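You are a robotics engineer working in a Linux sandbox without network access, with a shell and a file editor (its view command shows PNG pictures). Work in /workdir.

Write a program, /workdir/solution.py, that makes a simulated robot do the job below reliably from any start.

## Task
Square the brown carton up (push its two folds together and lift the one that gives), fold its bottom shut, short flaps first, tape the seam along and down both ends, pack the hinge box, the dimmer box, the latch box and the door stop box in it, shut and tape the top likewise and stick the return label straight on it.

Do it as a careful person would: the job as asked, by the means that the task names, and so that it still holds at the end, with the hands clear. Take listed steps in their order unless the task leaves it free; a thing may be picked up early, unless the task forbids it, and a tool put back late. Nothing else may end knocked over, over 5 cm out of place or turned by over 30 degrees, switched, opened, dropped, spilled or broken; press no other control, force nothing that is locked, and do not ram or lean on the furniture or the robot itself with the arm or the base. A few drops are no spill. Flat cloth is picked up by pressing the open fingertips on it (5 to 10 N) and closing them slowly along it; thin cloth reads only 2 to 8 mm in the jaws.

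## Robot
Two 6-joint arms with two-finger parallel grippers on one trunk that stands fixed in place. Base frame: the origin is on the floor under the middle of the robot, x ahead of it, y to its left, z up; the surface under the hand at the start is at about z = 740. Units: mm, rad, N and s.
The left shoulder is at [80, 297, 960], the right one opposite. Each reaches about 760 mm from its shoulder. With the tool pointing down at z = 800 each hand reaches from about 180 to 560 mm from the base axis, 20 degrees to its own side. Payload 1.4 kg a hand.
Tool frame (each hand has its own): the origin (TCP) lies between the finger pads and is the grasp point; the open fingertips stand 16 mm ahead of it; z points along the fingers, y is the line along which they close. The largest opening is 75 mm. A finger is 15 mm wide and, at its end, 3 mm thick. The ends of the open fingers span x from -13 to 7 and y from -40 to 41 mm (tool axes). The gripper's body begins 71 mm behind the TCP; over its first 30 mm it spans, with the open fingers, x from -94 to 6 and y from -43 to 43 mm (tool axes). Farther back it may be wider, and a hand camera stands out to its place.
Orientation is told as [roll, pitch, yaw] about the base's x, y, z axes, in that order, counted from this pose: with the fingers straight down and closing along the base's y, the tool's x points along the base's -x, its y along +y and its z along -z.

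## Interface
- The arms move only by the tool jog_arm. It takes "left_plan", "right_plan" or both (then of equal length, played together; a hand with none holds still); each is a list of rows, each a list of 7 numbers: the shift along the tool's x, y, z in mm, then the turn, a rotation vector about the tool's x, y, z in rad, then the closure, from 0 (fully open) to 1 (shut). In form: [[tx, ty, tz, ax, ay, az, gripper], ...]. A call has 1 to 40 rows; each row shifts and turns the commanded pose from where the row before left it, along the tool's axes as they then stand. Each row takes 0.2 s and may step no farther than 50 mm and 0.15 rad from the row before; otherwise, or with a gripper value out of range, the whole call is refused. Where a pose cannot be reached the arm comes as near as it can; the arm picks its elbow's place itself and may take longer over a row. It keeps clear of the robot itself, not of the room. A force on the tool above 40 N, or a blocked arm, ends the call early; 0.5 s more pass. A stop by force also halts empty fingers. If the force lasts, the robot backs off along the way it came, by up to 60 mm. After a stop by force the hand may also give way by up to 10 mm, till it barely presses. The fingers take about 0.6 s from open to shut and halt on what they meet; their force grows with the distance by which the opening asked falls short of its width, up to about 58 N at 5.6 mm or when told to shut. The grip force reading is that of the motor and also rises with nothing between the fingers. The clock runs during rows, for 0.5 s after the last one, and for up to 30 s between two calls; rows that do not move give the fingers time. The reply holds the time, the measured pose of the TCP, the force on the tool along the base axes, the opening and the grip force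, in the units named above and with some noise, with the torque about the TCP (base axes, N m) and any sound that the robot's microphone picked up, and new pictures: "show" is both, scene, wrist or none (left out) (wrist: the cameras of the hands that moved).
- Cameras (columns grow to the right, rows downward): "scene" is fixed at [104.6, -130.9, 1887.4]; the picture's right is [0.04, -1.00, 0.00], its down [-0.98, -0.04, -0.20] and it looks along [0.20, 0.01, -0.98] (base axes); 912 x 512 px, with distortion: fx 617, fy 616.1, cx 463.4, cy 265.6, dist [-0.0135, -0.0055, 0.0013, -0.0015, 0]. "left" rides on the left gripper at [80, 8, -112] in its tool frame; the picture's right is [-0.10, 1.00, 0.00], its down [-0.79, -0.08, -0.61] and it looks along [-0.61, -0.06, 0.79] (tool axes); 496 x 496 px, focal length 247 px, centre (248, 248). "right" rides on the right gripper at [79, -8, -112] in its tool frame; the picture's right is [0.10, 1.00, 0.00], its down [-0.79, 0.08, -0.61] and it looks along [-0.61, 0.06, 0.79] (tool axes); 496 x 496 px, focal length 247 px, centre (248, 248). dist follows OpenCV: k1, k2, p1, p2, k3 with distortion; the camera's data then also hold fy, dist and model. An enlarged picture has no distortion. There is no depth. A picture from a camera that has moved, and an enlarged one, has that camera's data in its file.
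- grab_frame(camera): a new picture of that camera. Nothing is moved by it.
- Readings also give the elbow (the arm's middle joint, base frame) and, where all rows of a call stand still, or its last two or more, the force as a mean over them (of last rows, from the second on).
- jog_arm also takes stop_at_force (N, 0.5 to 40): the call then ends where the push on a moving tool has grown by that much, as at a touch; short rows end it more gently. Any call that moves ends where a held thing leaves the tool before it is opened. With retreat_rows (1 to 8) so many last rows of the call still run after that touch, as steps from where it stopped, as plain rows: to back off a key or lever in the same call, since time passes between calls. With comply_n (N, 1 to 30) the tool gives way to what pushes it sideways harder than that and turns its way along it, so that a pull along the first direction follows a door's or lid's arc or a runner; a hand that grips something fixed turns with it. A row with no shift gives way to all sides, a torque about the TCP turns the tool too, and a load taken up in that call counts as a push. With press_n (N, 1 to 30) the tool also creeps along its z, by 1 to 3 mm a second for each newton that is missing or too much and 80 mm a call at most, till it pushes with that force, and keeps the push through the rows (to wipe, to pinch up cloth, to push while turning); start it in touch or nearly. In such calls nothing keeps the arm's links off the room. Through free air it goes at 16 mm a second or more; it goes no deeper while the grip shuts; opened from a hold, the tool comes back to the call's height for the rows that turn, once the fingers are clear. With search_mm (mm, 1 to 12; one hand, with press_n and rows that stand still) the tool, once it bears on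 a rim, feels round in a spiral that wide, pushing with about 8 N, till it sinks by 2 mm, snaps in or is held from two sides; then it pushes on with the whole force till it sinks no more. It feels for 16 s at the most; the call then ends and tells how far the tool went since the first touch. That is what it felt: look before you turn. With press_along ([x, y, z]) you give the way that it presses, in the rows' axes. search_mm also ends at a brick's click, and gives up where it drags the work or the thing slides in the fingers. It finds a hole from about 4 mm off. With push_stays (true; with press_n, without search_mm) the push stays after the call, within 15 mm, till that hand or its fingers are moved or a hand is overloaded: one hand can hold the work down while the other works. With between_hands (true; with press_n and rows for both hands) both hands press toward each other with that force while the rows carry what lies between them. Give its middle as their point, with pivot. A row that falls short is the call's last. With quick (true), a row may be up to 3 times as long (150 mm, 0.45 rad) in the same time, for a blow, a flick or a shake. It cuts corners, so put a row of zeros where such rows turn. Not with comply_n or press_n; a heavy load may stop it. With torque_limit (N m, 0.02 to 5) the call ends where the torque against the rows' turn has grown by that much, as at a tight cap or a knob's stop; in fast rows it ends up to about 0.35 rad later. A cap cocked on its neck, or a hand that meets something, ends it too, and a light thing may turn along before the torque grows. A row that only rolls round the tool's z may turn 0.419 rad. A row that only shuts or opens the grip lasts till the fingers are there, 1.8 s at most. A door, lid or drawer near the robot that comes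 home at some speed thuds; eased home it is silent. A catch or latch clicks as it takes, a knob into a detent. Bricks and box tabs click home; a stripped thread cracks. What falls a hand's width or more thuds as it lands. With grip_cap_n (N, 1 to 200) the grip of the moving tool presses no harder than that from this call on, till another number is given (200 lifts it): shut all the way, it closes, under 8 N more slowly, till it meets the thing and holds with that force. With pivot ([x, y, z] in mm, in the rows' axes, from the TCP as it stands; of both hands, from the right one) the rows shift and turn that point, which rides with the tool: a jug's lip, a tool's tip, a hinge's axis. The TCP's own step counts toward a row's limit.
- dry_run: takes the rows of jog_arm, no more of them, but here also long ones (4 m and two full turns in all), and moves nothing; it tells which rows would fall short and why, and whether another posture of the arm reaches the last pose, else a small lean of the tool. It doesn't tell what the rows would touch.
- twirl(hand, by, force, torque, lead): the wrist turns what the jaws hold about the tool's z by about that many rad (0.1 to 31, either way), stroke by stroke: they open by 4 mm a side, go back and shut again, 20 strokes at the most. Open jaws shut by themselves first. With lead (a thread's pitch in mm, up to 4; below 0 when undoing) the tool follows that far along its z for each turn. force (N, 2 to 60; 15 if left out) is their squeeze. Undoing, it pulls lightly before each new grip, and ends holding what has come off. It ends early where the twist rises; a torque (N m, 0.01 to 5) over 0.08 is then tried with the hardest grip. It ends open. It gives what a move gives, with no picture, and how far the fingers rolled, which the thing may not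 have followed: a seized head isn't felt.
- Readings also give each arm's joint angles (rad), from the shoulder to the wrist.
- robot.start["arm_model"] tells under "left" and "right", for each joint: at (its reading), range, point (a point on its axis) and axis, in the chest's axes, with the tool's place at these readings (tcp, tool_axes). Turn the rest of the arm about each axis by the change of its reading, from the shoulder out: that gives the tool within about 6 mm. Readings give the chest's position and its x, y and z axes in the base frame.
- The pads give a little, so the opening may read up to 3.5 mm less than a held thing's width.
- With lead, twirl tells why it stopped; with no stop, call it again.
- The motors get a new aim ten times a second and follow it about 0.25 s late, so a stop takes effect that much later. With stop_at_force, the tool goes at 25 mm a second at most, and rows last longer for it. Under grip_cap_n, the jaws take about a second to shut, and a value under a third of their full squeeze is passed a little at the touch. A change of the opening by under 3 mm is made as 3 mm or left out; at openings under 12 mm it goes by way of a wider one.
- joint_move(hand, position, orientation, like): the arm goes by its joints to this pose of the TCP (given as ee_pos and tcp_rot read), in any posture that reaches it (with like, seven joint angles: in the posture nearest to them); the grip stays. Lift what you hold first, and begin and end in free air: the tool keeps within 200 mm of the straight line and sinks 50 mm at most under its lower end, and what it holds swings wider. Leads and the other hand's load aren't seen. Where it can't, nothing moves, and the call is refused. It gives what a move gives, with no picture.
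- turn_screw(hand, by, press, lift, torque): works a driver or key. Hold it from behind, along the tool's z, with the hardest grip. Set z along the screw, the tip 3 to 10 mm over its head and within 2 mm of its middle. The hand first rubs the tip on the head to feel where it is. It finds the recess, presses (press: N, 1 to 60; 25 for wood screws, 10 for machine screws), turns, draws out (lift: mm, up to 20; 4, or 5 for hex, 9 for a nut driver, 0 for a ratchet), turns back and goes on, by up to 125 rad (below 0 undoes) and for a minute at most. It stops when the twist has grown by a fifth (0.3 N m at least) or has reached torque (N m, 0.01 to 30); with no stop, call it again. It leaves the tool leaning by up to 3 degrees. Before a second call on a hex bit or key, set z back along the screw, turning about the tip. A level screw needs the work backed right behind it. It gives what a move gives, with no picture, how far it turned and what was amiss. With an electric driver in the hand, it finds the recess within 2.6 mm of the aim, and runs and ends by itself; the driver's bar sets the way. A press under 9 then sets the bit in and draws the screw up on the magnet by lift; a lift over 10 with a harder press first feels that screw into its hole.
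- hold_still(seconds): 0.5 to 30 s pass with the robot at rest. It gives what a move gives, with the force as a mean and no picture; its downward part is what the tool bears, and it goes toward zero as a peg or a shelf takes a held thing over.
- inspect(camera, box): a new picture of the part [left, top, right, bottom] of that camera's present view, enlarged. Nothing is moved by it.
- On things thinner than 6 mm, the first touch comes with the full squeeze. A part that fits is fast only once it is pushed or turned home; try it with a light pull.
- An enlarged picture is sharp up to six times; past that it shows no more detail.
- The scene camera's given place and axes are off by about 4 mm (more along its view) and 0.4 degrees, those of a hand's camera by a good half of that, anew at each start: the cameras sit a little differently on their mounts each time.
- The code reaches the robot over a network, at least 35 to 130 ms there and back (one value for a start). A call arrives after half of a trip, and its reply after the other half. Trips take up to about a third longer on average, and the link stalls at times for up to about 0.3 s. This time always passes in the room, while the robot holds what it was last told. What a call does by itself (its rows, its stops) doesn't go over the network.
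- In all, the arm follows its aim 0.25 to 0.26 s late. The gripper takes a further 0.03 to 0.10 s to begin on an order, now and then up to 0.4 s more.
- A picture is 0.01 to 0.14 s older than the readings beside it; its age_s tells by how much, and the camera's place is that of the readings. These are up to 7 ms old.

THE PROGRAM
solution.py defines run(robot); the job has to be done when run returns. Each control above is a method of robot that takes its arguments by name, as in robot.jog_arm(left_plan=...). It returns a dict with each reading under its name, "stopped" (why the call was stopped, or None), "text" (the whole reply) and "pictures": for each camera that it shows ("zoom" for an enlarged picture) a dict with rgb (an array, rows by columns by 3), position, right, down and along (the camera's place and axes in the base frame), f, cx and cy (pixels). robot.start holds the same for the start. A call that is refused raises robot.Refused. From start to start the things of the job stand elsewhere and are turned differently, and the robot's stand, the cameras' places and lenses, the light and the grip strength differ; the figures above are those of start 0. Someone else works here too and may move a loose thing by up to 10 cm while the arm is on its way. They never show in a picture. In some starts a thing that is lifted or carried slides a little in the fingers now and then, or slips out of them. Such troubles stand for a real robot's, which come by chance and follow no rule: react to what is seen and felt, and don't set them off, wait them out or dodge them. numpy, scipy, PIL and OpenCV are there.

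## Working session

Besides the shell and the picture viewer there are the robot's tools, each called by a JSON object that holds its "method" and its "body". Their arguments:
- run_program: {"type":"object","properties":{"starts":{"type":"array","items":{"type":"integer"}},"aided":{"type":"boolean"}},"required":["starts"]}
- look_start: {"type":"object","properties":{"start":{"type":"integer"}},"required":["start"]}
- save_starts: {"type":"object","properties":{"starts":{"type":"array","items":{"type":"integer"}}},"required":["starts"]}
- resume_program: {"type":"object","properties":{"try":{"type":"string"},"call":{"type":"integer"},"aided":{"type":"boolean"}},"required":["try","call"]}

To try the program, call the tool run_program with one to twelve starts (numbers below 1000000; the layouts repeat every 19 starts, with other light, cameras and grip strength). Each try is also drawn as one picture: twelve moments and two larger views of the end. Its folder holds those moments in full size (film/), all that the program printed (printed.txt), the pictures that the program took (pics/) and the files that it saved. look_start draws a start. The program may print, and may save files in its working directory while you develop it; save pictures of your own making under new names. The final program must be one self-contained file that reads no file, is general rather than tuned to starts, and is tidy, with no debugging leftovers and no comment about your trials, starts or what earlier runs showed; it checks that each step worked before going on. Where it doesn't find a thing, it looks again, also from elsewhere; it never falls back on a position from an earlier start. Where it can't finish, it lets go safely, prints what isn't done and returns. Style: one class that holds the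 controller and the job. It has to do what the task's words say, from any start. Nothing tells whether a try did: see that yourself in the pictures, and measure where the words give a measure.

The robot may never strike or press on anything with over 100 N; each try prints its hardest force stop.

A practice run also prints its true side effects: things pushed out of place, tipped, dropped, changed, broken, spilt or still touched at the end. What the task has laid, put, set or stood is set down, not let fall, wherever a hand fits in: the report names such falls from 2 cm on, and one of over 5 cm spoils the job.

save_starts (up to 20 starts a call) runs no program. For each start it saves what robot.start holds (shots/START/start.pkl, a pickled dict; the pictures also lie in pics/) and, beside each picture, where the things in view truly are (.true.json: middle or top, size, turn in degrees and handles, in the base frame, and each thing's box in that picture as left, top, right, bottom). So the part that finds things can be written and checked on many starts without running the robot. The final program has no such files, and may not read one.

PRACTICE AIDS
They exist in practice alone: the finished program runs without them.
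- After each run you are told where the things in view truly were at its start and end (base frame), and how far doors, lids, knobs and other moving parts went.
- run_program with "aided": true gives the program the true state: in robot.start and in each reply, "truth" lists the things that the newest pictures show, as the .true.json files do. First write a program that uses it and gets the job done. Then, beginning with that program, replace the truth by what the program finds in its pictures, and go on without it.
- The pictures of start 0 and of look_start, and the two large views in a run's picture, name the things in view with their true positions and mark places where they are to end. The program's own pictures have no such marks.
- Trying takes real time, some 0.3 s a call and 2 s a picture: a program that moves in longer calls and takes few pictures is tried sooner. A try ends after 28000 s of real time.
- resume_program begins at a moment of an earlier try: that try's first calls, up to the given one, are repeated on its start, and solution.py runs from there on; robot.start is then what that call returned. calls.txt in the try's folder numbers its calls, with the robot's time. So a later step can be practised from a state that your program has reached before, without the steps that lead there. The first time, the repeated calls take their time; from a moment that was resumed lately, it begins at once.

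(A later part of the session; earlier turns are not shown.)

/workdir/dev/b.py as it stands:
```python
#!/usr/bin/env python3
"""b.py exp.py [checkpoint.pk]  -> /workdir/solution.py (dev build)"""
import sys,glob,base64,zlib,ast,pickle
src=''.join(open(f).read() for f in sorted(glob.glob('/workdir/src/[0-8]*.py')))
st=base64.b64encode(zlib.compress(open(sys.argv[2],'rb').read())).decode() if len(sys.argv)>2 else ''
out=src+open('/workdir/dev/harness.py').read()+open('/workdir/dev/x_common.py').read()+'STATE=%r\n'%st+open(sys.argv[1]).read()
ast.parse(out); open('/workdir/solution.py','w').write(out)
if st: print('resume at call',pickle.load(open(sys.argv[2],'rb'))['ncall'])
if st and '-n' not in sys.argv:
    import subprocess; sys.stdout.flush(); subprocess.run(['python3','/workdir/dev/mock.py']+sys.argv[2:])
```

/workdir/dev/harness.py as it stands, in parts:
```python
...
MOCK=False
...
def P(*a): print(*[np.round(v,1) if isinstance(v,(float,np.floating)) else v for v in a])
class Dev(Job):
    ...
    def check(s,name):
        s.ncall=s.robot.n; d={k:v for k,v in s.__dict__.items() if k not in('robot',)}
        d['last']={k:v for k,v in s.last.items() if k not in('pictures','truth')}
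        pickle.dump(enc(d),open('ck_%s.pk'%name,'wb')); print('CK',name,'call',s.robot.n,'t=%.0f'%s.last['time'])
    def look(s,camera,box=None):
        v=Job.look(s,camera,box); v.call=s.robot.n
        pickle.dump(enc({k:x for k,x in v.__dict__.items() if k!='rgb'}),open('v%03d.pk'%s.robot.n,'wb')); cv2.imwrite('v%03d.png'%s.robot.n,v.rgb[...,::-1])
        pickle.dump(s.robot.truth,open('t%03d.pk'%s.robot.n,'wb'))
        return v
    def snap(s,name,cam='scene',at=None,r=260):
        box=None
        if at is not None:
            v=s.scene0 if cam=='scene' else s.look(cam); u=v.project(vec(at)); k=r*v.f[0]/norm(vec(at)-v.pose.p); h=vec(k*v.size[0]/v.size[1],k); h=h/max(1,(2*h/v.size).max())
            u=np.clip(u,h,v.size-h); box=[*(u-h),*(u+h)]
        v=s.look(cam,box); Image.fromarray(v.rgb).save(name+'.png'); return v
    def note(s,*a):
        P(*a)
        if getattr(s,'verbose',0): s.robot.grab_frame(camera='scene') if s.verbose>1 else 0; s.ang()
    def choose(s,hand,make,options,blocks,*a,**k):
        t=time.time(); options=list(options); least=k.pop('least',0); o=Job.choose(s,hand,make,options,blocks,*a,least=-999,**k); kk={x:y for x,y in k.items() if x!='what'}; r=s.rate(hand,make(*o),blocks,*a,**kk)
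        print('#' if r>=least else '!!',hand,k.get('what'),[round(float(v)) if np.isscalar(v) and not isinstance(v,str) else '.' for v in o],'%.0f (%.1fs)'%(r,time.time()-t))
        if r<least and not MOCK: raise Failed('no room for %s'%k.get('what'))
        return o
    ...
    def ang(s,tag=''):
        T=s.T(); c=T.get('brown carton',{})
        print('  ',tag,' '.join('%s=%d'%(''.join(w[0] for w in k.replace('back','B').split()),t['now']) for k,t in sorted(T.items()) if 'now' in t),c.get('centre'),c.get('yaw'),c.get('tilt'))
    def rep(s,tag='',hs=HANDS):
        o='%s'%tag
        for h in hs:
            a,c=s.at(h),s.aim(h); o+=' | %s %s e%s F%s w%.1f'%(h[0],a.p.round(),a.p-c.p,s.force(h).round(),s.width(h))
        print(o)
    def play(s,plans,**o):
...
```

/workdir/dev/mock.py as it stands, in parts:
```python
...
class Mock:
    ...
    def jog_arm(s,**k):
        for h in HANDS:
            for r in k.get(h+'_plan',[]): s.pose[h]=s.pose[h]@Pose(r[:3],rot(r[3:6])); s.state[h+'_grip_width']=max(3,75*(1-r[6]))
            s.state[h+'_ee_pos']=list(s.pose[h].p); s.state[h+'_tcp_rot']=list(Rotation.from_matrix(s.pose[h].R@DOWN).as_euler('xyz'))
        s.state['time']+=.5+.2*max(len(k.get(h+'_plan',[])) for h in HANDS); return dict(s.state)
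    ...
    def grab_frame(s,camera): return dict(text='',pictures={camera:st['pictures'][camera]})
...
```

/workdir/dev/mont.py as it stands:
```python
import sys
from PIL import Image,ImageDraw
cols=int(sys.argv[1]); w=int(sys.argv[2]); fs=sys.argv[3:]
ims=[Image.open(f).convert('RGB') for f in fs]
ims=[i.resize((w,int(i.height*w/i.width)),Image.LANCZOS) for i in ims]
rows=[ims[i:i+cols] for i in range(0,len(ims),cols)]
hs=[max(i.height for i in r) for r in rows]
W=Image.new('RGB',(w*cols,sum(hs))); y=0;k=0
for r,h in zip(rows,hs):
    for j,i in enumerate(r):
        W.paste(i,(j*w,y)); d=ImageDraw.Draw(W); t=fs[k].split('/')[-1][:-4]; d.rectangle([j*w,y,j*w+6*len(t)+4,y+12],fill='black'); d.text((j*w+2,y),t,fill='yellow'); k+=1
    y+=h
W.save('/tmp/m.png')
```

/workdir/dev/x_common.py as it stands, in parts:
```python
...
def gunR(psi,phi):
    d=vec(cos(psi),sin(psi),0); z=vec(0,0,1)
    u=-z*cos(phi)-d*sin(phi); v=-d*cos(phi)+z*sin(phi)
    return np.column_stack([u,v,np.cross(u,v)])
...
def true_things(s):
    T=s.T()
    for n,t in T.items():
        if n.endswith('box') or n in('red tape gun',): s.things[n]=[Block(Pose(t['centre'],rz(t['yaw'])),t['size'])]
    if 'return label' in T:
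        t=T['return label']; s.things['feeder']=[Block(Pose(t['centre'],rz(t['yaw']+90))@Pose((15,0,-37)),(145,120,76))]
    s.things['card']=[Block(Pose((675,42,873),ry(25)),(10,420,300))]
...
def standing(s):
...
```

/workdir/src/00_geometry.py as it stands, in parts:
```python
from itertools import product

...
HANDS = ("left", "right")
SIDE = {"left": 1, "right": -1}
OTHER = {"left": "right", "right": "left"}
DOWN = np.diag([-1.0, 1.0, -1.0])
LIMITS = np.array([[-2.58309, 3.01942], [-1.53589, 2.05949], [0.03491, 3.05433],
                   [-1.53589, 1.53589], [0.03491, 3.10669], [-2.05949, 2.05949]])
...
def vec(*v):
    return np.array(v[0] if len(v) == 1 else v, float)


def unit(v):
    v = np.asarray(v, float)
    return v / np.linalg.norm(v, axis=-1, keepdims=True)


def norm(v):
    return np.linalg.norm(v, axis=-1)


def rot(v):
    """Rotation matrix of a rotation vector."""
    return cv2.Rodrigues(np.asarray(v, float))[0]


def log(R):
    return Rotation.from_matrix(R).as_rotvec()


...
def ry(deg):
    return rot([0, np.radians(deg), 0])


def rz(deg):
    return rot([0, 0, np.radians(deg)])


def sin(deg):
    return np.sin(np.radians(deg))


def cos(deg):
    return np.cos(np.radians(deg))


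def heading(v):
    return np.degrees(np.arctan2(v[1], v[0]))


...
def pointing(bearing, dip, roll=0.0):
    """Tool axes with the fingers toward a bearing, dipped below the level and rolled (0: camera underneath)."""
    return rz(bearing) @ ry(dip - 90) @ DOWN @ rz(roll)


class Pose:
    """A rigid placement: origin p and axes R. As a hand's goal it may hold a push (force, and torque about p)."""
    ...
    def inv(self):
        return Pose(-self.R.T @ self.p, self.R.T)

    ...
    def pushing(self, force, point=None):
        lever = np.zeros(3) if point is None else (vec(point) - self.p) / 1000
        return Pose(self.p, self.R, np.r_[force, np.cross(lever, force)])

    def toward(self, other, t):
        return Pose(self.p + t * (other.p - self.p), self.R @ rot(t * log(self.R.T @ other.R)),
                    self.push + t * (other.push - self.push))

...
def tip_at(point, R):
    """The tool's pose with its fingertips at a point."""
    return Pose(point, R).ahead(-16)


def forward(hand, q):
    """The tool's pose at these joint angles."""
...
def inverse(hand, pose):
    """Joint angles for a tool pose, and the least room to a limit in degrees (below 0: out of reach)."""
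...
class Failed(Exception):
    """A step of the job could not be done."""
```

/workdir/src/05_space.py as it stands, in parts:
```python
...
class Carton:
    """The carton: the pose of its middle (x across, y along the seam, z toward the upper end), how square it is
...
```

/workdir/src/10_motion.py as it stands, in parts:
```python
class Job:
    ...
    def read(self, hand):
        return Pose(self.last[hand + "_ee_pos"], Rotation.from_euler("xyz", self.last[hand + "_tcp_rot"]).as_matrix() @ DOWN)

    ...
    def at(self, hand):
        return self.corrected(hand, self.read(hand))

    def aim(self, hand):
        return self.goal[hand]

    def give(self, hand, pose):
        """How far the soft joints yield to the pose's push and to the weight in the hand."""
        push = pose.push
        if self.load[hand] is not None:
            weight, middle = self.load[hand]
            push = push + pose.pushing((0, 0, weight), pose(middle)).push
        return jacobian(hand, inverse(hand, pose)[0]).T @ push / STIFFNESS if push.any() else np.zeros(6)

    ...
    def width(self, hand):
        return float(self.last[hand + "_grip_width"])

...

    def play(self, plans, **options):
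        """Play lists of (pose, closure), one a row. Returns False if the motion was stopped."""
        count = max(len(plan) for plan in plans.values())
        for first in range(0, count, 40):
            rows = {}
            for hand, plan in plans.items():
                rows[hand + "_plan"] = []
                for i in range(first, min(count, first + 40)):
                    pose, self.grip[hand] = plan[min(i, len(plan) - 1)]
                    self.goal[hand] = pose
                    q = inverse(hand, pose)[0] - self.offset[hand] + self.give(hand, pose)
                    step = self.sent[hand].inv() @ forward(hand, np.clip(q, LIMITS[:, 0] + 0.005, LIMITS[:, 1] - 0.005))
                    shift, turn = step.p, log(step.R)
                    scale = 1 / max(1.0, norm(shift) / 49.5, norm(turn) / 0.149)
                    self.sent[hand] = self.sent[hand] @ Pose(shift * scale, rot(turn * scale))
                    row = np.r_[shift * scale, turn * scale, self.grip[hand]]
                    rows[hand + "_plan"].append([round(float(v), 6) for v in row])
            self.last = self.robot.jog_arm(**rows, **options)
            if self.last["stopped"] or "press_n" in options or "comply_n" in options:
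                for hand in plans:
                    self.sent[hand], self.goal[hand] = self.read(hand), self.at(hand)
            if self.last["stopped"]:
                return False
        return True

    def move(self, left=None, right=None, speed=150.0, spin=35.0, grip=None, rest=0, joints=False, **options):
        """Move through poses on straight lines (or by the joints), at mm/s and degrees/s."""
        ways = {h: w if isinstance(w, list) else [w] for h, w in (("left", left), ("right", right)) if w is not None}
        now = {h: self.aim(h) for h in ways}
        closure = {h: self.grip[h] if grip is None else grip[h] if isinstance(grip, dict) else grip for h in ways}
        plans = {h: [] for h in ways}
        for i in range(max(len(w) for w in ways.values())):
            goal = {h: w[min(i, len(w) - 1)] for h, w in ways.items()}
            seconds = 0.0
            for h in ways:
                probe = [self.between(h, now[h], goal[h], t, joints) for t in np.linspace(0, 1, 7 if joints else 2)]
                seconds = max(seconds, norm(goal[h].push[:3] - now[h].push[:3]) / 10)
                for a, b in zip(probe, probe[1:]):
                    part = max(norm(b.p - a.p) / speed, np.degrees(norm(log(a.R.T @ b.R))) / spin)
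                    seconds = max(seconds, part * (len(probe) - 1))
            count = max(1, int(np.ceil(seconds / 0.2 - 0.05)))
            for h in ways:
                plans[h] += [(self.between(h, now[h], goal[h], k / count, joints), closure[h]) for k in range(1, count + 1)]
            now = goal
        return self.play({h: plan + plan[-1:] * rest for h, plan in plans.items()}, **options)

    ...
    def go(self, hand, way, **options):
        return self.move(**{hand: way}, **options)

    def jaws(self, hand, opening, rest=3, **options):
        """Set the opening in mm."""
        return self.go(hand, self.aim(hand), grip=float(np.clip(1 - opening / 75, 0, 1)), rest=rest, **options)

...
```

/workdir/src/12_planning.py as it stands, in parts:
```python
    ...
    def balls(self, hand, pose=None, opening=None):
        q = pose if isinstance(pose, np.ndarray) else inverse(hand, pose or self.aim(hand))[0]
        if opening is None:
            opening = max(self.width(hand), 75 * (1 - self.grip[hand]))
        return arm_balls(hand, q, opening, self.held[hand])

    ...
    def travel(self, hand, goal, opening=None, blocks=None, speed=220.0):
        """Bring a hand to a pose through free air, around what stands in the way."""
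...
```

View /tmp/m.png

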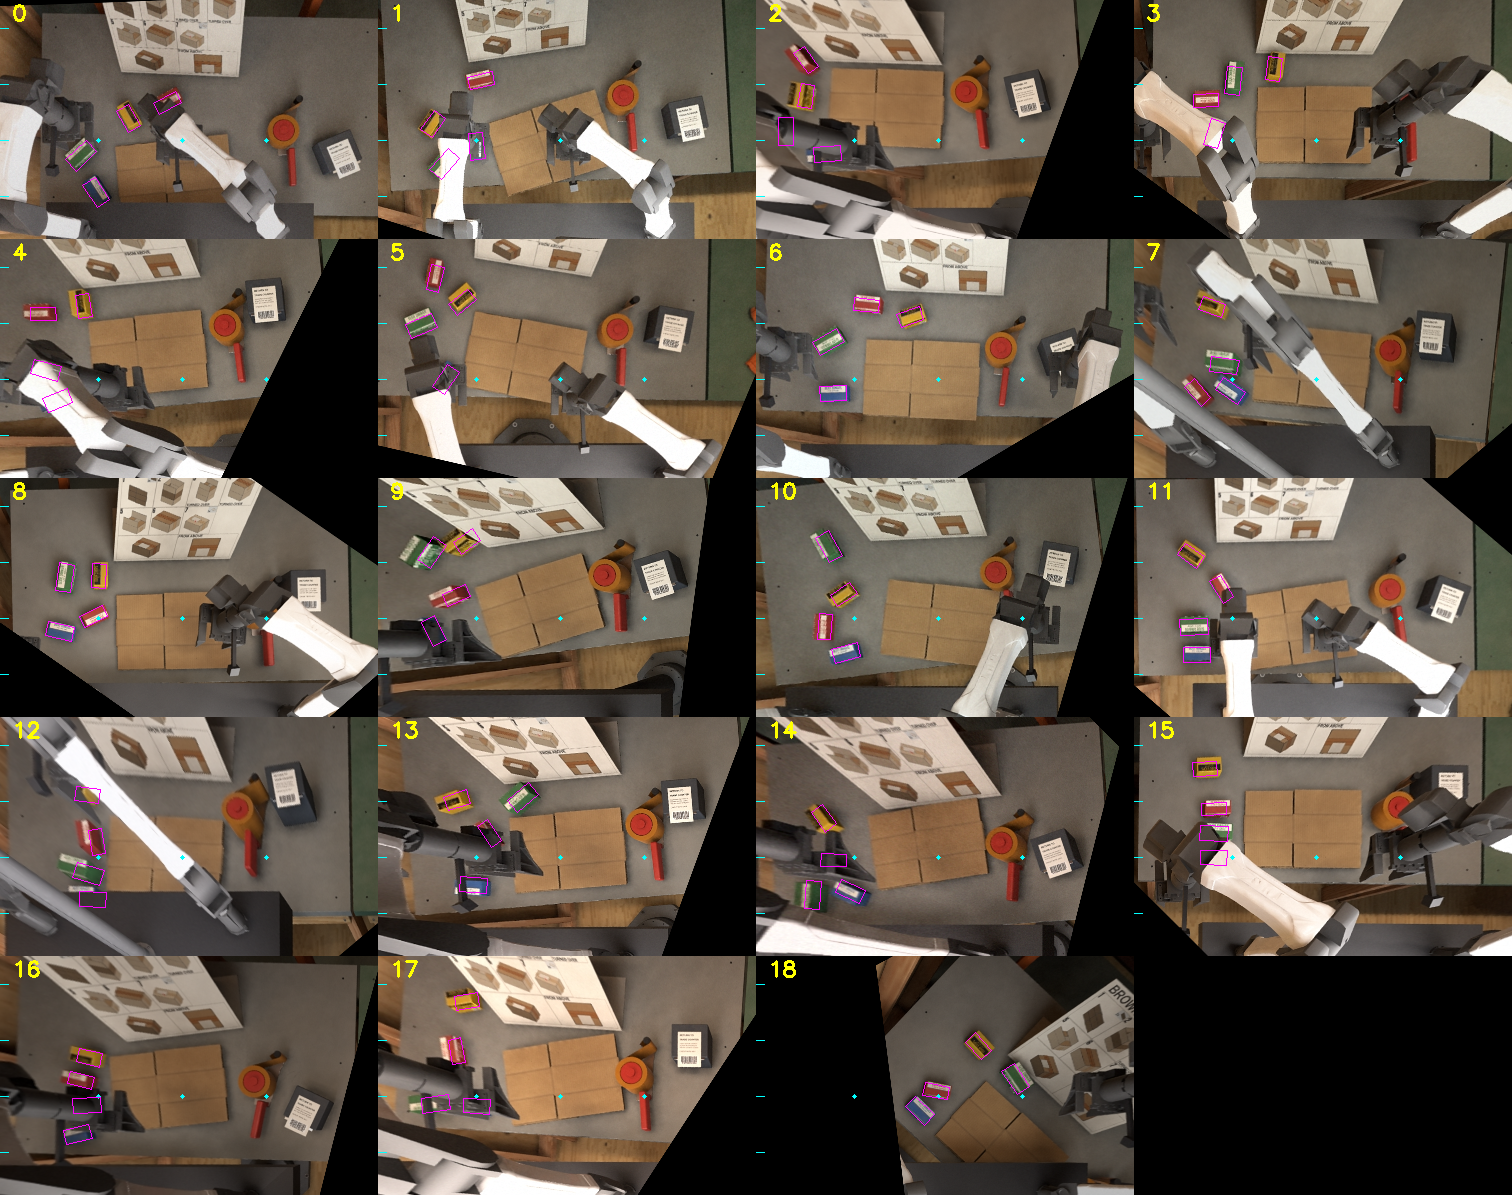

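```bash
cd /workdir && cat > /tmp/s1.py <<'EOF'
exec(open('/workdir/dev/lib.py').read()); exec(open('/workdir/dev/x_common.py').read())
def path(c,psi,top,p0,p1,p2):
    d=rz(psi)[:,0]; c=vec(*c,top)
    return [Pose(c+d*t+(0,0,z),gunR(psi,ph)) for t,z,ph in ((-135,-45,p0),(-130,10,p0),(0,12,p1),(130,10,p2),(135,-45,p2),(135,-45,30))]
for name,Hs in (('nat',[Pose((u,34,-3),ry(-t)@DOWN) for t in (15,30,45) for u in (-200,-260)]),('rev',[Pose((u,34,-3),ry(-t)@rz(180)@DOWN) for t in (0,15,30) for u in (-184,)])):
  for c in ((350,0),(430,0),(520,0),(430,100),(430,-100)):
    row=[]
    for psi in range(0,360,15):
        best=max(min(inverse('right',G@H)[1] for top in (928,845) for G in path(c,psi,top,0,25,55)) for H in Hs)
        row.append('%4d'%best if best>-30 else '   .')
    print(name,'%-12s'%(c,),''.join(row))
print(' '*17+''.join('%4d'%p for p in range(0,360,15)))
EOF
python3 /tmp/s1.py
```

```text
nat (350, 0)        .   .   .   .   .   .   .   .   .   .   .   . -24   .   .   .   .   .   .   .   .   .   .   .
nat (430, 0)        .   .   .   .   .   .   .   .   .   .   . -29 -19   .   .   .   .   .   .   .   .   .   .   .
nat (520, 0)        .   .   .   .   .   .   .   .   .   .   .   .   .   .   .   .   .   .   .   .   .   .   .   .
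nat (430, 100)      .   .   .   .   .   .   .   .   .   .   .   .   .   .   .   .   .   .   .   .   .   .   .   .
nat (430, -100)     .   .   .   .   .   .   .   .   .   .   . -21   .   .   .   .   .   .   .   .   .   .   .   .
rev (350, 0)        .   .   .   .   .   . -18   9  18  25  34  19  -1   .   .   .   .   .   .   .   .   .   .   .
rev (430, 0)        .   .   .   .   .   .   .  23  25  35  30   9 -22 -29   .   .   .   .   .   .   .   .   .   .
rev (520, 0)        .   .   .   .   .   .   .   2  33  42   8 -15   .   .   .   .   .   .   .   .   .   .   .   .
rev (430, 100)      .   .   .   .   .   .   .   .  10  34  42   7 -15   .   .   .   .   .   .   .   .   .   .   .
rev (430, -100)     .   .   .   .   . -11  11  20  27  31  15  -4   .   .   .   .   .   .   .   .   .   .   .   .
                    0  15  30  45  60  75  90 105 120 135 150 165 180 195 210 225 240 255 270 285 300 315 330 345
```

```bash
cd /workdir && cat > src/45_folding.py <<'EOF'

    # ---- flaps

    @staticmethod
    def astride(hand, wall, lean, cant=0.0):
        """Tool axes that point down a wall and close across it, the wrist leaning toward the shoulder."""
        along = wall.R[:, 1] * np.sign(wall.R[:, 1] @ (wall.p - vec(60, 300 * SIDE[hand], 0)))
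        return rot(wall.R[:, 1] * np.radians(cant)) @ pointing(heading(along), 90 - lean)

    def hold_flap(self, hand, k, places):
        """Pinch a standing flap at one of these places along the seam."""
        wall, flap = self.carton.wall(k)[0], self.carton.flap(k)

        def way(lean, y):
            grasp = Pose(flap(0, 0, 74) + self.carton.pose.R[:, 1] * y, self.astride(hand, wall, lean))
            return [grasp + (0, 0, 45), grasp]

        option = self.choose(hand, way, product((20, 30, 38, 10), places), self.blocks(), 50, enough=8, what="holding a flap")
        above, grasp = way(*option)
        self.travel(hand, above, 50)
        self.go(hand, grasp, speed=70)
        self.jaws(hand, 0)
        if self.width(hand) < 1.0:
            raise Failed("the flap was missed")

    def let_go(self, hand, opening=40, rise=50):
        self.jaws(hand, opening, rest=1)
        self.go(hand, self.aim(hand) + (0, 0, rise), speed=100)

    def tuck(self, hand, k):
        """Push a short flap in and pinch it against its wall, so that it springs back no farther than shut."""
        wall = self.carton.wall(k)[0]

        def way(lean, cant, x):
            R = self.astride(hand, wall, lean, cant)
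            spot = wall + self.carton.pose.R[:, 0] * x
            poses = []
            for out, up, push in ((25, 100, 0), (25, 65, 0), (-25, 58, 2.5), (-48, 35, 3), (-48, 5, 3.5), (-42, -20, 3.5)):
                pose = tip_at(spot(out + 31, 0, Carton.SHORT + up), R)
                poses.append(pose.pushing(wall.R @ unit((-up, 0, out)) * push, pose(0, 0, 16)))
            return poses + [tip_at(spot(-2, 0, Carton.SHORT - 22), self.astride(hand, wall, lean))]

        blocks = self.blocks("carton") + self.carton.blocks()[6:8]
        option = self.choose(hand, way, product((10, 0, 20, 27), (0, 10), (-27, -20, -35)), blocks, 62,
                             self.balls(OTHER[hand]), enough=5, least=-6, what="folding a short flap")
        poses = way(*option)
        self.travel(hand, poses[0], 62)
        for p in poses[1:-1]:
            self.go(hand, p, speed=60)
            self.note("tuck")
        self.play({hand: [(poses[-2].toward(poses[-1], t), 1 - (62 - 50 * t) / 75) for t in np.linspace(0.2, 1, 5)]})
        self.note("tuck")
        self.jaws(hand, 0, rest=4, grip_cap_n=25)
        self.note("tuck")
        self.carton.upper[k] = 90
EOF
python3 - <<'EOF'
import re
p='/workdir/dev/harness.py'; s=open(p).read()
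s=s.replace("""        P(*a)
        if getattr(s,'verbose',0): s.robot.grab_frame(camera='scene') if s.verbose>1 else 0; s.ang()""","""        if getattr(s,'verbose',0): s.rep(' '.join(str(np.round(v,1) if not isinstance(v,str) else v) for v in a)); s.look('scene'); s.ang(s.robot.n)
        else: P(*a)""")
open(p,'w').write(s)
EOF
cat > dev/e10.py <<'EOF'
def run(robot):
    s=Dev(robot); s.look('scene'); true_things(s); s.carton=c=Carton(Pose((413,52,876),rz(2)),81)
    s.verbose=1
    s.hold_flap('left',3,(70,90,50)); s.note('held')
    s.tuck('right',1); s.snap('t1','right'); s.check('t1')
    s.let_go('left'); s.carton.square=90
    if not MOCK: standing(s)
    s.tuck('left',0); s.snap('t0',at=c.pose.p); s.check('t0')
    s.let_go('left',rise=110); s.note('rel')
EOF
python3 dev/b.py dev/e10.py runs/030_start8/ck_stand.pk
```

```text
resume at call 80
# left holding a flap [30, 70] 8 (0.0s)
# right folding a short flap [10, 10, -27] 5 (0.0s)
# left folding a short flap [10, 0, -27] 5 (0.0s)
mock: 33 s
```

{"method": "resume_program", "body": {"try": "030_start8", "call": 80, "aided": true}}

```text
start 8: the program ran to its end; ended at 139 s after 43 calls; force stops 0; side effects: none; picture: runs/034_start8/film.png
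truly, at the start (base frame, mm): brown carton middle [353.0, 120.0, 742.0], turned -89.0 degrees; hinge box middle [352.0, 436.0, 754.0], turned -103.0 degrees; brown carton inside top [308.0, 119.0, 828.0], turned -89.0 degrees; dimmer box middle [543.0, 418.0, 759.0], turned -9.0 degrees; latch box middle [405.0, 316.0, 756.0], turned 115.0 degrees; door stop box middle [550.0, 297.0, 757.0], turned -1.0 degrees; return label middle [464.0, -403.0, 815.0], turned -89.0 degrees; brown carton back bottom flap middle [262.0, -52.0, 752.0], turned to 0.0 degrees (shut 90.0, open 0.0); brown carton back wall middle [356.0, -50.0, 752.0], turned to 178.0 degrees (shut 90.0, open 0.0); brown carton front bottom flap middle [259.0, 118.0, 742.0], turned to 0.0 degrees (shut 90.0, open 0.0); brown carton left bottom flap middle [262.0, 153.0, 749.0], turned to 0.0 degrees (shut 90.0, open 0.0); brown carton back top flap middle [450.0, -48.0, 752.0], turned to 0.0 degrees (shut 90.0, open 0.0); brown carton left wall middle [352.0, 155.0, 749.0], turned to 2.0 degrees (shut 90.0, open 0.0); brown carton front top flap middle [447.0, 122.0, 742.0], turned to 0.0 degrees (shut 90.0, open 0.0); brown carton left top flap middle [442.0, 157.0, 749.0], turned to 0.0 degrees (shut 90.0, open 0.0); red tape gun middle [379.0, -271.0, 769.0], turned 3.0 degrees
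truly, at the end (base frame, mm): brown carton middle [328.0, 77.0, 876.0], turned -88.0 degrees; hinge box middle [352.0, 436.0, 754.0], turned -103.0 degrees; brown carton inside top [415.0, 80.0, 921.0], turned -88.0 degrees; dimmer box middle [543.0, 418.0, 759.0], turned -9.0 degrees; latch box middle [405.0, 316.0, 756.0], turned 115.0 degrees; door stop box middle [550.0, 297.0, 757.0], turned -1.0 degrees; return label middle [464.0, -403.0, 815.0], turned -89.0 degrees; brown carton right wall middle [419.0, -39.0, 876.0], turned to 91.5 degrees (shut 90.0, open 0.0); brown carton right bottom flap middle [418.0, -36.0, 966.0], turned to 4.8 degrees (shut 90.0, open 0.0); brown carton left bottom flap middle [414.0, 161.0, 919.0], turned to 96.1 degrees (shut 90.0, open 0.0); brown carton front bottom flap middle [327.0, 77.0, 970.0], turned to -1.0 degrees (shut 90.0, open 0.0); brown carton right top flap middle [418.0, -39.0, 787.0], turned to -0.0 degrees (shut 90.0, open 0.0); brown carton left wall middle [411.0, 204.0, 876.0], turned to 91.5 degrees (shut 90.0, open 0.0); brown carton back bottom flap middle [500.0, 87.0, 970.0], turned to 1.2 degrees (shut 90.0, open 0.0); brown carton back wall middle [501.0, 87.0, 876.0], turned to 88.5 degrees (shut 90.0, open 0.0); brown carton front top flap middle [328.0, 77.0, 783.0], turned to 0.2 degrees (shut 90.0, open 0.0)
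truly, parts that move: brown carton back bottom flap turns from 90 (shut) to 0 (open) degrees: 0 at the start, 0 to 1.3 on the way, 1.2 at the end; brown carton back wall turns from 90 (shut) to 0 (open) degrees: 178 at the start, 73.4 to 178 on the way, 88.5 at the end; brown carton front bottom flap turns from 90 (shut) to 0 (open) degrees: 0 at the start, -1.6 to 0 on the way, -1 at the end; brown carton left bottom flap turns from 90 (shut) to 0 (open) degrees: 0 at the start, 0 to 172 on the way, 96.1 at the end; brown carton back top flap turns from 90 (shut) to 0 (open) degrees: 0 at the start, 0 to 0 on the way, 0 at the end; brown carton left wall turns from 90 (shut) to 0 (open) degrees: 2 at the start, 2 to 106.6 on the way, 91.5 at the end; brown carton front top flap turns from 90 (shut) to 0 (open) degrees: 0 at the start, -0.1 to 1 on the way, 0.2 at the end; brown carton left top flap turns from 90 (shut) to 0 (open) degrees: 0 at the start, 0 to 0 on the way, -0 at the end
[  2.2 -15.2  -1.7] F[ 2. -3.  2.] w61.4
   96 Bbf=1 Bw=73 fbf=-1 ftf=0 lbf=0 lw=106 rbf=11 rtf=0 rw=106 [327.0, 63.0, 876.0] -88.0 90
tuck | l [ 324.  134. 1000.] e[-0.3  1.9 -0.2] F[-0.  0. -0.] w2.5 | r [386. -75. 917.] e[-2.1 -7.3  0.2] F[-5. -5. -1.] w12.0
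   98 Bbf=1 Bw=80 fbf=-1 ftf=0 lbf=0 lw=99 rbf=7 rtf=0 rw=99 [326.0, 63.0, 876.0] -88.0 90
tuck | l [ 324.  135. 1000.] e[-0.3  2.  -0.2] F[-1.  0.  1.] w2.5 | r [386. -76. 917.] e[-1.9 -8.1  0.5] F[-2. -2.  0.] w0.0
   100 Bbf=1 Bw=80 fbf=-1 ftf=0 lbf=0 lw=99 rbf=8 rtf=0 rw=99 [326.0, 63.0, 876.0] -88.0 90
CK t1 call 101 t=118
# left folding a short flap [10, 0, -27] 5 (0.0s)
tuck | l [ 366.  259. 1002.] e[-0.5 -0.9 -1.5] F[ 3. -1.  1.] w61.6 | r [387. -74. 917.] e[-0.3 -6.1  0.4] F[-0. -3. -0.] w0.0
   107 Bbf=1 Bw=83 fbf=-1 ftf=0 lbf=0 lw=96 rbf=4 rtf=0 rw=96 [325.0, 72.0, 876.0] -88.0 90
tuck | l [374. 214. 999.] e[-0.2  3.   2.6] F[-1.  3.  2.] w61.4 | r [387. -75. 917.] e[-0.8 -7.3  0.4] F[-1. -2. -1.] w0.0
   109 Bbf=1 Bw=88 fbf=-1 ftf=0 lbf=12 lw=91 rbf=10 rtf=0 rw=91 [326.0, 69.0, 876.0] -89.0 90
tuck | l [377. 194. 981.] e[-1.3  5.6  7.4] F[2. 3. 7.] w61.4 | r [387. -76. 917.] e[-0.7 -7.4  0.4] F[-1. -2.  0.] w0.0
   111 Bbf=1 Bw=88 fbf=-1 lbf=37 ltf=0 lw=91 rbf=10 rtf=0 rw=91 [326.0, 69.0, 876.0] -89.0 90
tuck | l [378. 188. 951.] e[ 0.6 -0.2  7.7] F[2. 1. 8.] w61.6 | r [387. -76. 917.] e[-0.7 -7.4  0.4] F[-1. -2. -0.] w0.0
   113 Bbf=1 Bw=88 fbf=-1 lbf=70 ltf=0 lw=91 rbf=10 rtf=0 rw=91 [326.0, 69.0, 876.0] -89.0 90
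tuck | l [378. 192. 923.] e[ 1.3 -2.3  3.9] F[-3.  1.  4.] w61.9 | r [387. -75. 917.] e[-0.8 -7.3  0.4] F[-2. -2. -1.] w0.0
   115 Bbf=1 Bw=88 fbf=-1 lbf=110 ltf=0 lw=91 rbf=7 rtf=0 rw=91 [326.0, 72.0, 878.0] -89.0 90
  [116] STOP stopped in row 5 (left hand): the held thing left the tool; the commanded pose is now the 
tuck | l [377. 196. 921.] e[0. 0. 0.] F[ 1.  0. -0.] w11.7 | r [387. -76. 917.] e[-0.3 -7.8  0.5] F[-0.  0.  0.] w0.0
   117 Bbf=1 Bw=89 fbf=-1 lbf=149 ltf=0 lw=90 rbf=5 rtf=0 rw=90 [328.0, 75.0, 876.0] -89.0 90
tuck | l [377. 198. 921.] e[-0.1  1.3 -0. ] F[-0.  1. -0.] w4.6 | r [387. -76. 917.] e[-0.3 -7.8  0.4] F[-0. -1. -1.] w0.0
   119 Bbf=1 Bw=85 fbf=-1 lbf=172 ltf=0 lw=94 rbf=7 rtf=0 rw=94 [328.0, 70.0, 876.0] -89.0 90
CK t0 call 120 t=136
rel | l [ 377.  197. 1030.] e[ 0.3  0.8 -1.1] F[-3.  1. -3.] w39.6 | r [387. -76. 917.] e[-0.3 -7.8  0.4] F[ 0. -0. -0.] w0.0
   123 Bbf=1 Bw=88 fbf=-1 ftf=0 lbf=96 lw=91 rbf=4 rtf=0 rw=91 [328.0, 77.0, 876.0] -88.0 90
```

```bash
cd /workdir && head -14 runs/034_start8/printed.txt | cut -c1-200; python3 dev/mont.py 2 700 runs/034_start8/{t1,t0}.png
```

```text
# left holding a flap [30, 70] 8 (0.0s)
held | l [ 324.  133. 1000.] e[ 0.1  0.1 -0.2] F[ 1. -0.  1.] w2.5 | r [ 329. -280.  998.] e[-0.6 -0.2 -2.1] F[-0.  1. -1.] w0.0
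   85 Bbf=1 Bw=98 fbf=0 ftf=1 lbf=0 ltf=0 lw=81 rbf=0 [326.0, 61.0, 876.0] -88.0 90
# right folding a short flap [10, 10, -27] 5 (0.0s)
tuck | l [ 324.  133. 1000.] e[ 0.1  0.1 -0.2] F[0. 0. 0.] w2.5 | r [ 382. -127. 1004.] e[1.3 1.1 0. ] F[8. 4. 2.] w61.6
   88 Bbf=1 Bw=98 fbf=0 ftf=1 lbf=0 lw=81 rbf=0 rtf=0 rw=81 [326.0, 61.0, 876.0] -88.0 90
tuck | l [ 324.  133. 1000.] e[ 0.2  0.3 -0.2] F[ 0. -0. -0.] w2.5 | r [ 386.  -79. 1001.] e[-0.   0.1  4.4] F[-5. -6. -1.] w61.4
   90 Bbf=1 Bw=90 fbf=0 ftf=0 lbf=0 lw=89 rbf=9 rtf=0 rw=89 [326.0, 61.0, 876.0] -88.0 90
tuck | l [ 325.  133. 1000.] e[ 0.7  0.7 -0.2] F[-0.  1.  2.] w2.5 | r [390. -63. 979.] e[ 1.  -7.4  5.4] F[ 1. -4.  5.] w61.4
   92 Bbf=1 Bw=79 fbf=-1 ftf=0 lbf=0 lw=100 rbf=16 rtf=0 rw=100 [327.0, 62.0, 876.0] -87.0 90
tuck | l [ 324.  134. 1000.] e[ 0.   1.5 -0.3] F[-1.  1.  1.] w2.8 | r [397. -66. 949.] e[ 7.4 -9.7  5.4] F[ 5. -1.  6.] w61.2
   94 Bbf=1 Bw=73 fbf=-1 ftf=0 lbf=0 lw=106 rbf=12 rtf=0 rw=106 [327.0, 63.0, 876.0] -87.0 90
tuck | l [ 324.  134. 1000.] e[-0.4  1.9 -0.3] F[0. 1. 1.] w2.8 | r [391. -77. 917.] e[  2.2 -15.2  -1.7] F[ 2. -3.  2.] w61.4
   96 Bbf=1 Bw=73 fbf=-1 ftf=0 lbf=0 lw=106 rbf=11 rtf=0 rw=106 [327.0, 63.0, 876.0] -88.0 90
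```

View /tmp/m.png

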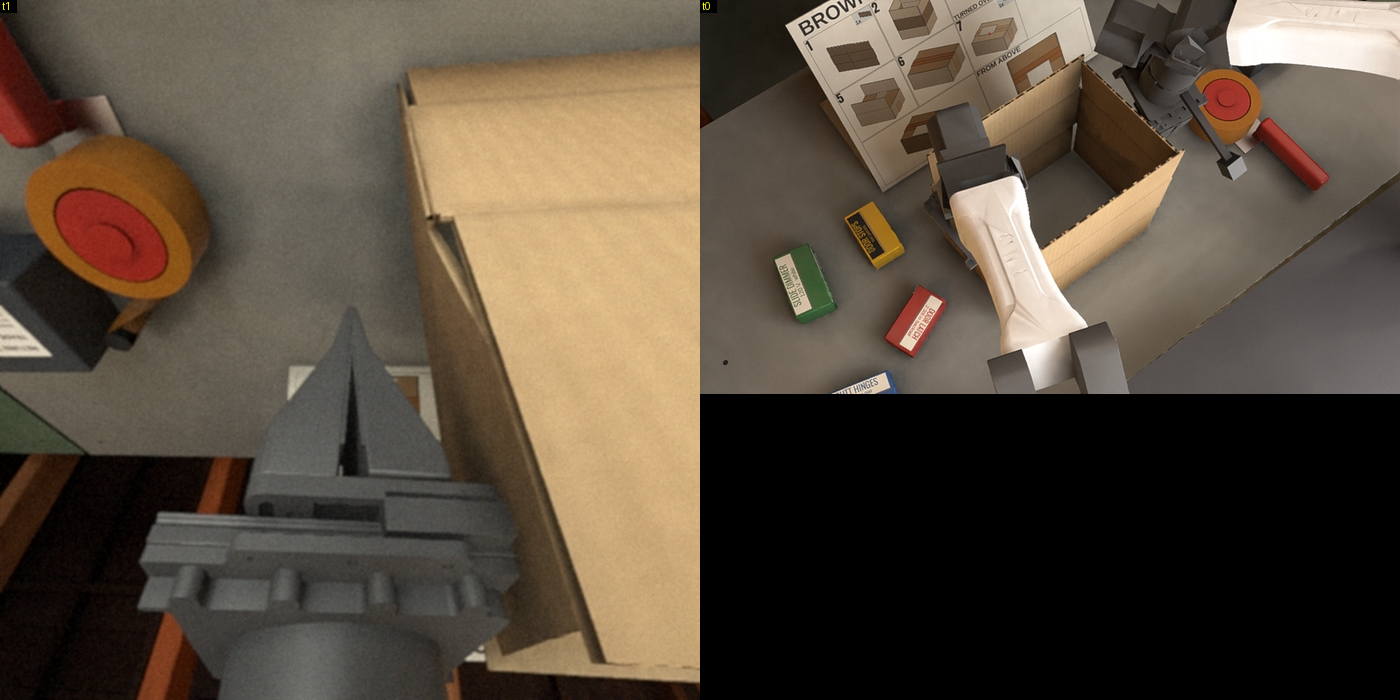

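```bash
cd /workdir && grep -h "held thing" runs/034_start8/log.txt | cut -c1-300; python3 - <<'EOF'
p='/workdir/src/10_motion.py'; s=open(p).read()
a=s.index("    def play("); b=s.index("    def move(")
s=s[:a]+'''    def row(self, hand, pose, closure):
        """The row that leads from the pose last sent to this one."""
        self.goal[hand], self.grip[hand] = pose, closure
        q = inverse(hand, pose)[0] - self.offset[hand] + self.give(hand, pose)
        step = self.sent[hand].inv() @ forward(hand, np.clip(q, LIMITS[:, 0] + 0.005, LIMITS[:, 1] - 0.005))
        shift, turn = step.p, log(step.R)
        scale = 1 / max(1.0, norm(shift) / 49.5, norm(turn) / 0.149)
        self.sent[hand] = self.sent[hand] @ Pose(shift * scale, rot(turn * scale))
        return [round(float(v), 6) for v in np.r_[shift * scale, turn * scale, closure]]

    def play(self, plans, **options):
        """Play lists of (pose, closure), one a row. Returns False if the motion was stopped."""
        count, first = max(len(plan) for plan in plans.values()), 0
        while first < count:
            rows = {hand + "_plan": [self.row(hand, *plan[min(i, len(plan) - 1)]) for i in range(first, min(count, first + 40))]
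                    for hand, plan in plans.items()}
            self.last = self.robot.jog_arm(**rows, **options)
            if not self.last["stopped"]:
                first += 40
                continue
            for hand in plans:
                self.sent[hand], self.goal[hand] = self.read(hand), self.at(hand)
            slip = re.search(r"row (\\d+).*held thing left", self.last["stopped"])
            if not slip or any(self.held[hand] is not None for hand in plans):
                return False
            first += max(1, int(slip[1]))  # card that yields between the fingers is no lost load
        return True

'''+s[b:]
open(p,'w').write(s)
p='/workdir/src/00_geometry.py'; s=open(p).read()
s=s.replace("from itertools import product","import re\nfrom itertools import product",1); open(p,'w').write(s)
p='/workdir/src/45_folding.py'; s=open(p).read()
a=s.index("    def tuck(")
s=s[:a]+'''    def take_ends(self, spot):
        """Pinch both short flaps and set the carton square on a spot."""
        square, grasps = Carton(spot), {}
        for k, hand in enumerate(HANDS):
            def way(lean):
                poses = [Pose(c.flap(k)(0, SIDE[hand] * 27, 74), self.astride(hand, c.wall(k)[0], lean)) for c in (self.carton, square)]
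                return [poses[0] + (0, 0, 40)] + poses

            grasps[hand] = way(*self.choose(hand, way, product((20, 28, 36, 44)), self.blocks("carton"), 55, enough=6,
                                            what="taking a short flap"))
            self.travel(hand, grasps[hand][0], 55)
        self.move(**{h: grasps[h][1] for h in HANDS}, speed=70)
        self.move(**{h: grasps[h][1] for h in HANDS}, grip=1.0, rest=3)
        if min(self.width(h) for h in HANDS) < 1.0:
            raise Failed("a short flap was missed")
        self.move(**{h: grasps[h][2] for h in HANDS}, speed=60, rest=1)
        self.carton.pose, self.carton.square = spot, 90.0

    def tuck(self, hand, k, tight):
        """Push a pinched short flap in and press it against its wall, so that it springs back no farther than shut."""
        wall = self.carton.wall(k)[0]

        def pose(lean, inward, up, push=0.0, opening=0.0):
            """A pad's end at a point off the hinge: the outer pad's, or with an opening below 0 the inner one's."""
            point = wall(-inward, SIDE[hand] * 27, Carton.SHORT + up)
            goal = tip_at(point - wall.R[:, 0] * opening / 2, self.astride(hand, wall, lean))
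            return goal.pushing(wall.R @ unit((-up, 0, -inward)) * push, point)

        def way(lean):
            return [pose(lean, 52, 68, 0, -62), pose(lean, 50, 5, 3.5, -62), pose(lean, 42, -22, 3.5, -62), pose(lean, 2, -24)]

        blocks = self.blocks("carton") + self.carton.blocks()[6:8]
        lean, = self.choose(hand, way, product((10, 18, 26, 32)), blocks, 62, self.balls(OTHER[hand]), enough=5, least=-8,
                            what="folding a short flap")
        for angle, opening in ((8, 8), (20, 18), (40, 30), (65, 40), (90, 40)):
            self.go(hand, pose(lean, 58 * sin(angle), 58 * cos(angle), 4.0, opening), grip=1 - opening / 75, speed=40)
            self.note("push", angle)
        above, level, deep, pinch = way(lean)
        self.go(hand, [pose(lean, 45, 68, 0, 62), above, level, deep], speed=90, grip=1 - 62 / 75)
        self.note("deep")
        self.play({hand: [(deep.toward(pinch, t), 1 - (62 - 50 * t) / 75) for t in np.linspace(0.2, 1 if tight else .6, 5)]})
        self.note("tuck")
        if tight:
            self.jaws(hand, 0, rest=4, grip_cap_n=25)
        self.carton.upper[k] = 90
'''
open(p,'w').write(s)
EOF
cat > dev/e10.py <<'EOF'
def run(robot):
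    s=Dev(robot); s.look('scene'); true_things(s); c=s.carton
    s.verbose=1
    s.take_ends(Pose((400,20,876))); s.note('held')
    s.tuck('left',0,False); s.check('t0')
    s.tuck('right',1,False); s.check('t1')
    s.let_go('left',62,rise=110); s.let_go('right',62,rise=110); s.note('rel'); s.check('rel')
EOF
python3 dev/b.py dev/e10.py runs/032_start8/ck_f0.pk
```

```text
#116 jog_arm {'left_plan': 5} | time: 133.7 left_ee_pos: [376.5, 195.8, 924.1] left_tcp_rot: [-0.023, -0.182, 0.178] left_force: [1.0, 0.1, -0.2] left_ft_torque: [-0.14, -0.06, -0.03] left_grip_width: 11.7 left_grasp_force: 9.3 left_joint angles: [0.29, 0.241, 0.0, 1.761, 0.967, 1.632, 0.461] left_e
resume at call 75
# left taking a short flap [20] 6 (0.0s)
# right taking a short flap [28] 6 (0.0s)
# left folding a short flap [10] 5 (0.0s)
# right folding a short flap [10] 5 (0.0s)
mock: 38 s
```

{"method": "resume_program", "body": {"try": "032_start8", "call": 75, "aided": true}}

```text
start 8: the program ran to its end; ended at 144 s after 40 calls; force stops 0; side effects: none; picture: runs/035_start8/film.png
truly, at the start (base frame, mm): brown carton middle [353.0, 120.0, 742.0], turned -89.0 degrees; hinge box middle [352.0, 436.0, 754.0], turned -103.0 degrees; brown carton inside top [308.0, 119.0, 828.0], turned -89.0 degrees; dimmer box middle [543.0, 418.0, 759.0], turned -9.0 degrees; latch box middle [405.0, 316.0, 756.0], turned 115.0 degrees; door stop box middle [550.0, 297.0, 757.0], turned -1.0 degrees; return label middle [464.0, -403.0, 815.0], turned -89.0 degrees; brown carton back bottom flap middle [262.0, -52.0, 752.0], turned to 0.0 degrees (shut 90.0, open 0.0); brown carton back wall middle [356.0, -50.0, 752.0], turned to 178.0 degrees (shut 90.0, open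 0.0); brown carton front bottom flap middle [259.0, 118.0, 742.0], turned to 0.0 degrees (shut 90.0, open 0.0); brown carton left bottom flap middle [262.0, 153.0, 749.0], turned to 0.0 degrees (shut 90.0, open 0.0); brown carton back top flap middle [450.0, -48.0, 752.0], turned to 0.0 degrees (shut 90.0, open 0.0); brown carton left wall middle [352.0, 155.0, 749.0], turned to 2.0 degrees (shut 90.0, open 0.0); brown carton front top flap middle [447.0, 122.0, 742.0], turned to 0.0 degrees (shut 90.0, open 0.0); brown carton left top flap middle [442.0, 157.0, 749.0], turned to 0.0 degrees (shut 90.0, open 0.0); red tape gun middle [379.0, -271.0, 769.0], turned 3.0 degrees
truly, at the end (base frame, mm): brown carton middle [306.0, 3.0, 876.0], turned -89.0 degrees; hinge box middle [352.0, 436.0, 754.0], turned -103.0 degrees; brown carton inside top [393.0, 5.0, 921.0], turned -89.0 degrees; dimmer box middle [543.0, 418.0, 759.0], turned -9.0 degrees; latch box middle [405.0, 316.0, 756.0], turned 115.0 degrees; door stop box middle [550.0, 297.0, 757.0], turned -1.0 degrees; return label middle [464.0, -403.0, 815.0], turned -89.0 degrees; brown carton left bottom flap middle [391.0, 119.0, 966.0], turned to -0.9 degrees (shut 90.0, open 0.0); brown carton right bottom flap middle [397.0, -100.0, 959.0], turned to 34.7 degrees (shut 90.0, open 0.0); brown carton front bottom flap middle [306.0, 3.0, 970.0], turned to -0.7 degrees (shut 90.0, open 0.0); brown carton left wall middle [391.0, 119.0, 876.0], turned to 84.4 degrees (shut 90.0, open 0.0); brown carton right wall middle [395.0, -125.0, 876.0], turned to 84.4 degrees (shut 90.0, open 0.0); brown carton back bottom flap middle [484.0, -9.0, 970.0], turned to -5.6 degrees (shut 90.0, open 0.0); brown carton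 back wall middle [479.0, -9.0, 876.0], turned to 95.6 degrees (shut 90.0, open 0.0); brown carton left top flap middle [391.0, 119.0, 787.0], turned to 0.0 degrees (shut 90.0, open 0.0); brown carton right top flap middle [395.0, -125.0, 787.0], turned to -0.0 degrees (shut 90.0, open 0.0)
truly, parts that move: brown carton back bottom flap turns from 90 (shut) to 0 (open) degrees: 0 at the start, -19.4 to 0 on the way, -5.6 at the end; brown carton back wall turns from 90 (shut) to 0 (open) degrees: 178 at the start, 90.2 to 178 on the way, 95.6 at the end; brown carton front bottom flap turns from 90 (shut) to 0 (open) degrees: 0 at the start, -0.8 to 0.1 on the way, -0.7 at the end; brown carton left bottom flap turns from 90 (shut) to 0 (open) degrees: 0 at the start, -6.8 to 10.5 on the way, -0.9 at the end; brown carton back top flap turns from 90 (shut) to 0 (open) degrees: 0 at the start, 0 to 1.1 on the way, 1.1 at the end; brown carton left wall turns from 90 (shut) to 0 (open) degrees: 2 at the start, 2 to 89.8 on the way, 84.4 at the end; brown carton front top flap turns from 90 (shut) to 0 (open) degrees: 0 at the start, 0 to 1.1 on the way, 0.6 at the end; brown carton left top flap turns from 90 (shut) to 0 (open) degrees: 0 at the start, 0 to 0 on the way, 0 at the end
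91. 942.] e[-4.7 27.4  2.9] F[1. 3. 6.] w40.5 | r [ 372. -118.  993.] e[ -1.3 -16.3  -3.9] F[3. 1. 1.] w2.8
   92 Bbf=-5 Bw=92 fbf=0 ftf=1 lbf=6 ltf=0 lw=87 rbf=5 rw=87 [310.0, -8.0, 877.0] -88.0 90
deep | l [372. 133. 943.] e[ 2.1  2.9 26.2] F[ 1. -2. 17.] w62.3 | r [ 374. -108.  993.] e[ 0.7 -6.1 -3.6] F[1. 0. 2.] w2.8
   94 Bbf=-5 Bw=92 fbf=0 lbf=-5 ltf=0 lw=87 rbf=1 rtf=0 rw=87 [310.0, 6.0, 877.0] -87.0 90
tuck | l [373. 131. 943.] e[ 2.3 -4.8 27.4] F[ 0.  0. 15.] w31.5 | r [ 374. -108.  993.] e[ 0.7 -6.1 -3.6] F[2. 1. 0.] w2.8
   96 Bbf=-5 Bw=92 fbf=0 lbf=4 ltf=0 lw=87 rbf=1 rtf=0 rw=87 [310.0, 6.0, 877.0] -88.0 90
CK t0 call 96 t=126
# right folding a short flap [10] 5 (0.0s)
push 8 | l [373. 131. 942.] e[ 2.4 -5.  26.3] F[-0.  0. 13.] w31.5 | r [ 375.  -89. 1002.] e[5.2 0.5 5.6] F[-4. -7. -1.] w8.1
   98 Bbf=-5 Bw=92 fbf=0 ftf=0 lbf=10 ltf=0 lw=87 rbf=9 rw=87 [310.0, 10.0, 880.0] -88.0 90
push 20 | l [373. 131. 942.] e[ 2.5 -5.  26.3] F[ 0. -0. 13.] w31.5 | r [374. -76. 998.] e[ 4.  -3.   4.9] F[-4. -8.  1.] w18.4
   100 Bbf=-5 Bw=92 fbf=0 ftf=0 lbf=10 ltf=0 lw=87 rbf=17 rw=87 [309.0, 11.0, 880.0] -88.0 90
push 40 | l [373. 131. 942.] e[ 2.5 -5.5 26.5] F[-0.  0. 14.] w31.5 | r [373. -55. 987.] e[ 2.3 -6.1  3.4] F[-2. -6.  2.] w29.9
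   102 Bbf=-5 Bw=91 fbf=0 lbf=9 ltf=0 lw=88 rbf=37 rtf=0 rw=88 [308.0, 10.0, 880.0] -88.0 90
push 65 | l [373. 130. 943.] e[ 2.5 -6.3 27.2] F[-0. -0. 16.] w31.5 | r [371. -40. 963.] e[  0.7 -10.6  -0.5] F[ -6. -10.  -0.] w40.2
   104 Bbf=-5 Bw=91 fbf=0 lbf=5 ltf=0 lw=88 rbf=63 rtf=0 rw=88 [308.0, 6.0, 877.0] -89.0 90
push 90 | l [373. 129. 943.] e[ 2.9 -6.6 27.3] F[-1.  0. 15.] w31.5 | r [371. -35. 938.] e[  0.3 -10.9  -0.4] F[4. 3. 5.] w40.0
   106 Bbf=-5 Bw=91 fbf=0 lbf=5 ltf=0 lw=88 rbf=89 rtf=0 rw=88 [308.0, 6.0, 876.0] -89.0 90
deep | l [375. 129. 943.] e[ 4.5 -7.2 27.3] F[-2.  0. 12.] w31.5 | r [366. -90. 922.] e[-4.6  0.5  5.6] F[-2.  0.  2.] w62.1
   108 Bbf=-5 Bw=91 fbf=0 lbf=5 ltf=0 lw=88 rbf=41 rtf=0 rw=88 [309.0, 6.0, 876.0] -89.0 90
tuck | l [373. 129. 943.] e[ 2.7 -7.  27.2] F[ 0. -0. 14.] w31.5 | r [ 363. -101.  928.] e[-7.2 -4.9 12.4] F[ 1. -0.  8.] w35.2
   110 Bbf=-5 Bw=95 fbf=0 lbf=3 ltf=0 lw=84 rbf=26 rtf=0 rw=84 [307.0, 6.0, 876.0] -89.0 90
CK t1 call 110 t=138
rel | l [ 368.  139. 1022.] e[-2.1  3.5 -3.1] F[-3.  1. -1.] w62.6 | r [ 369.  -98. 1023.] e[-1.2 -2.2 -2.8] F[-5. -5. -4.] w62.3
   115 Bbf=-5 Bw=95 fbf=0 lbf=0 ltf=0 lw=84 rbf=34 rtf=0 rw=84 [306.0, 3.0, 876.0] -89.0 90
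CK rel call 115 t=144
```

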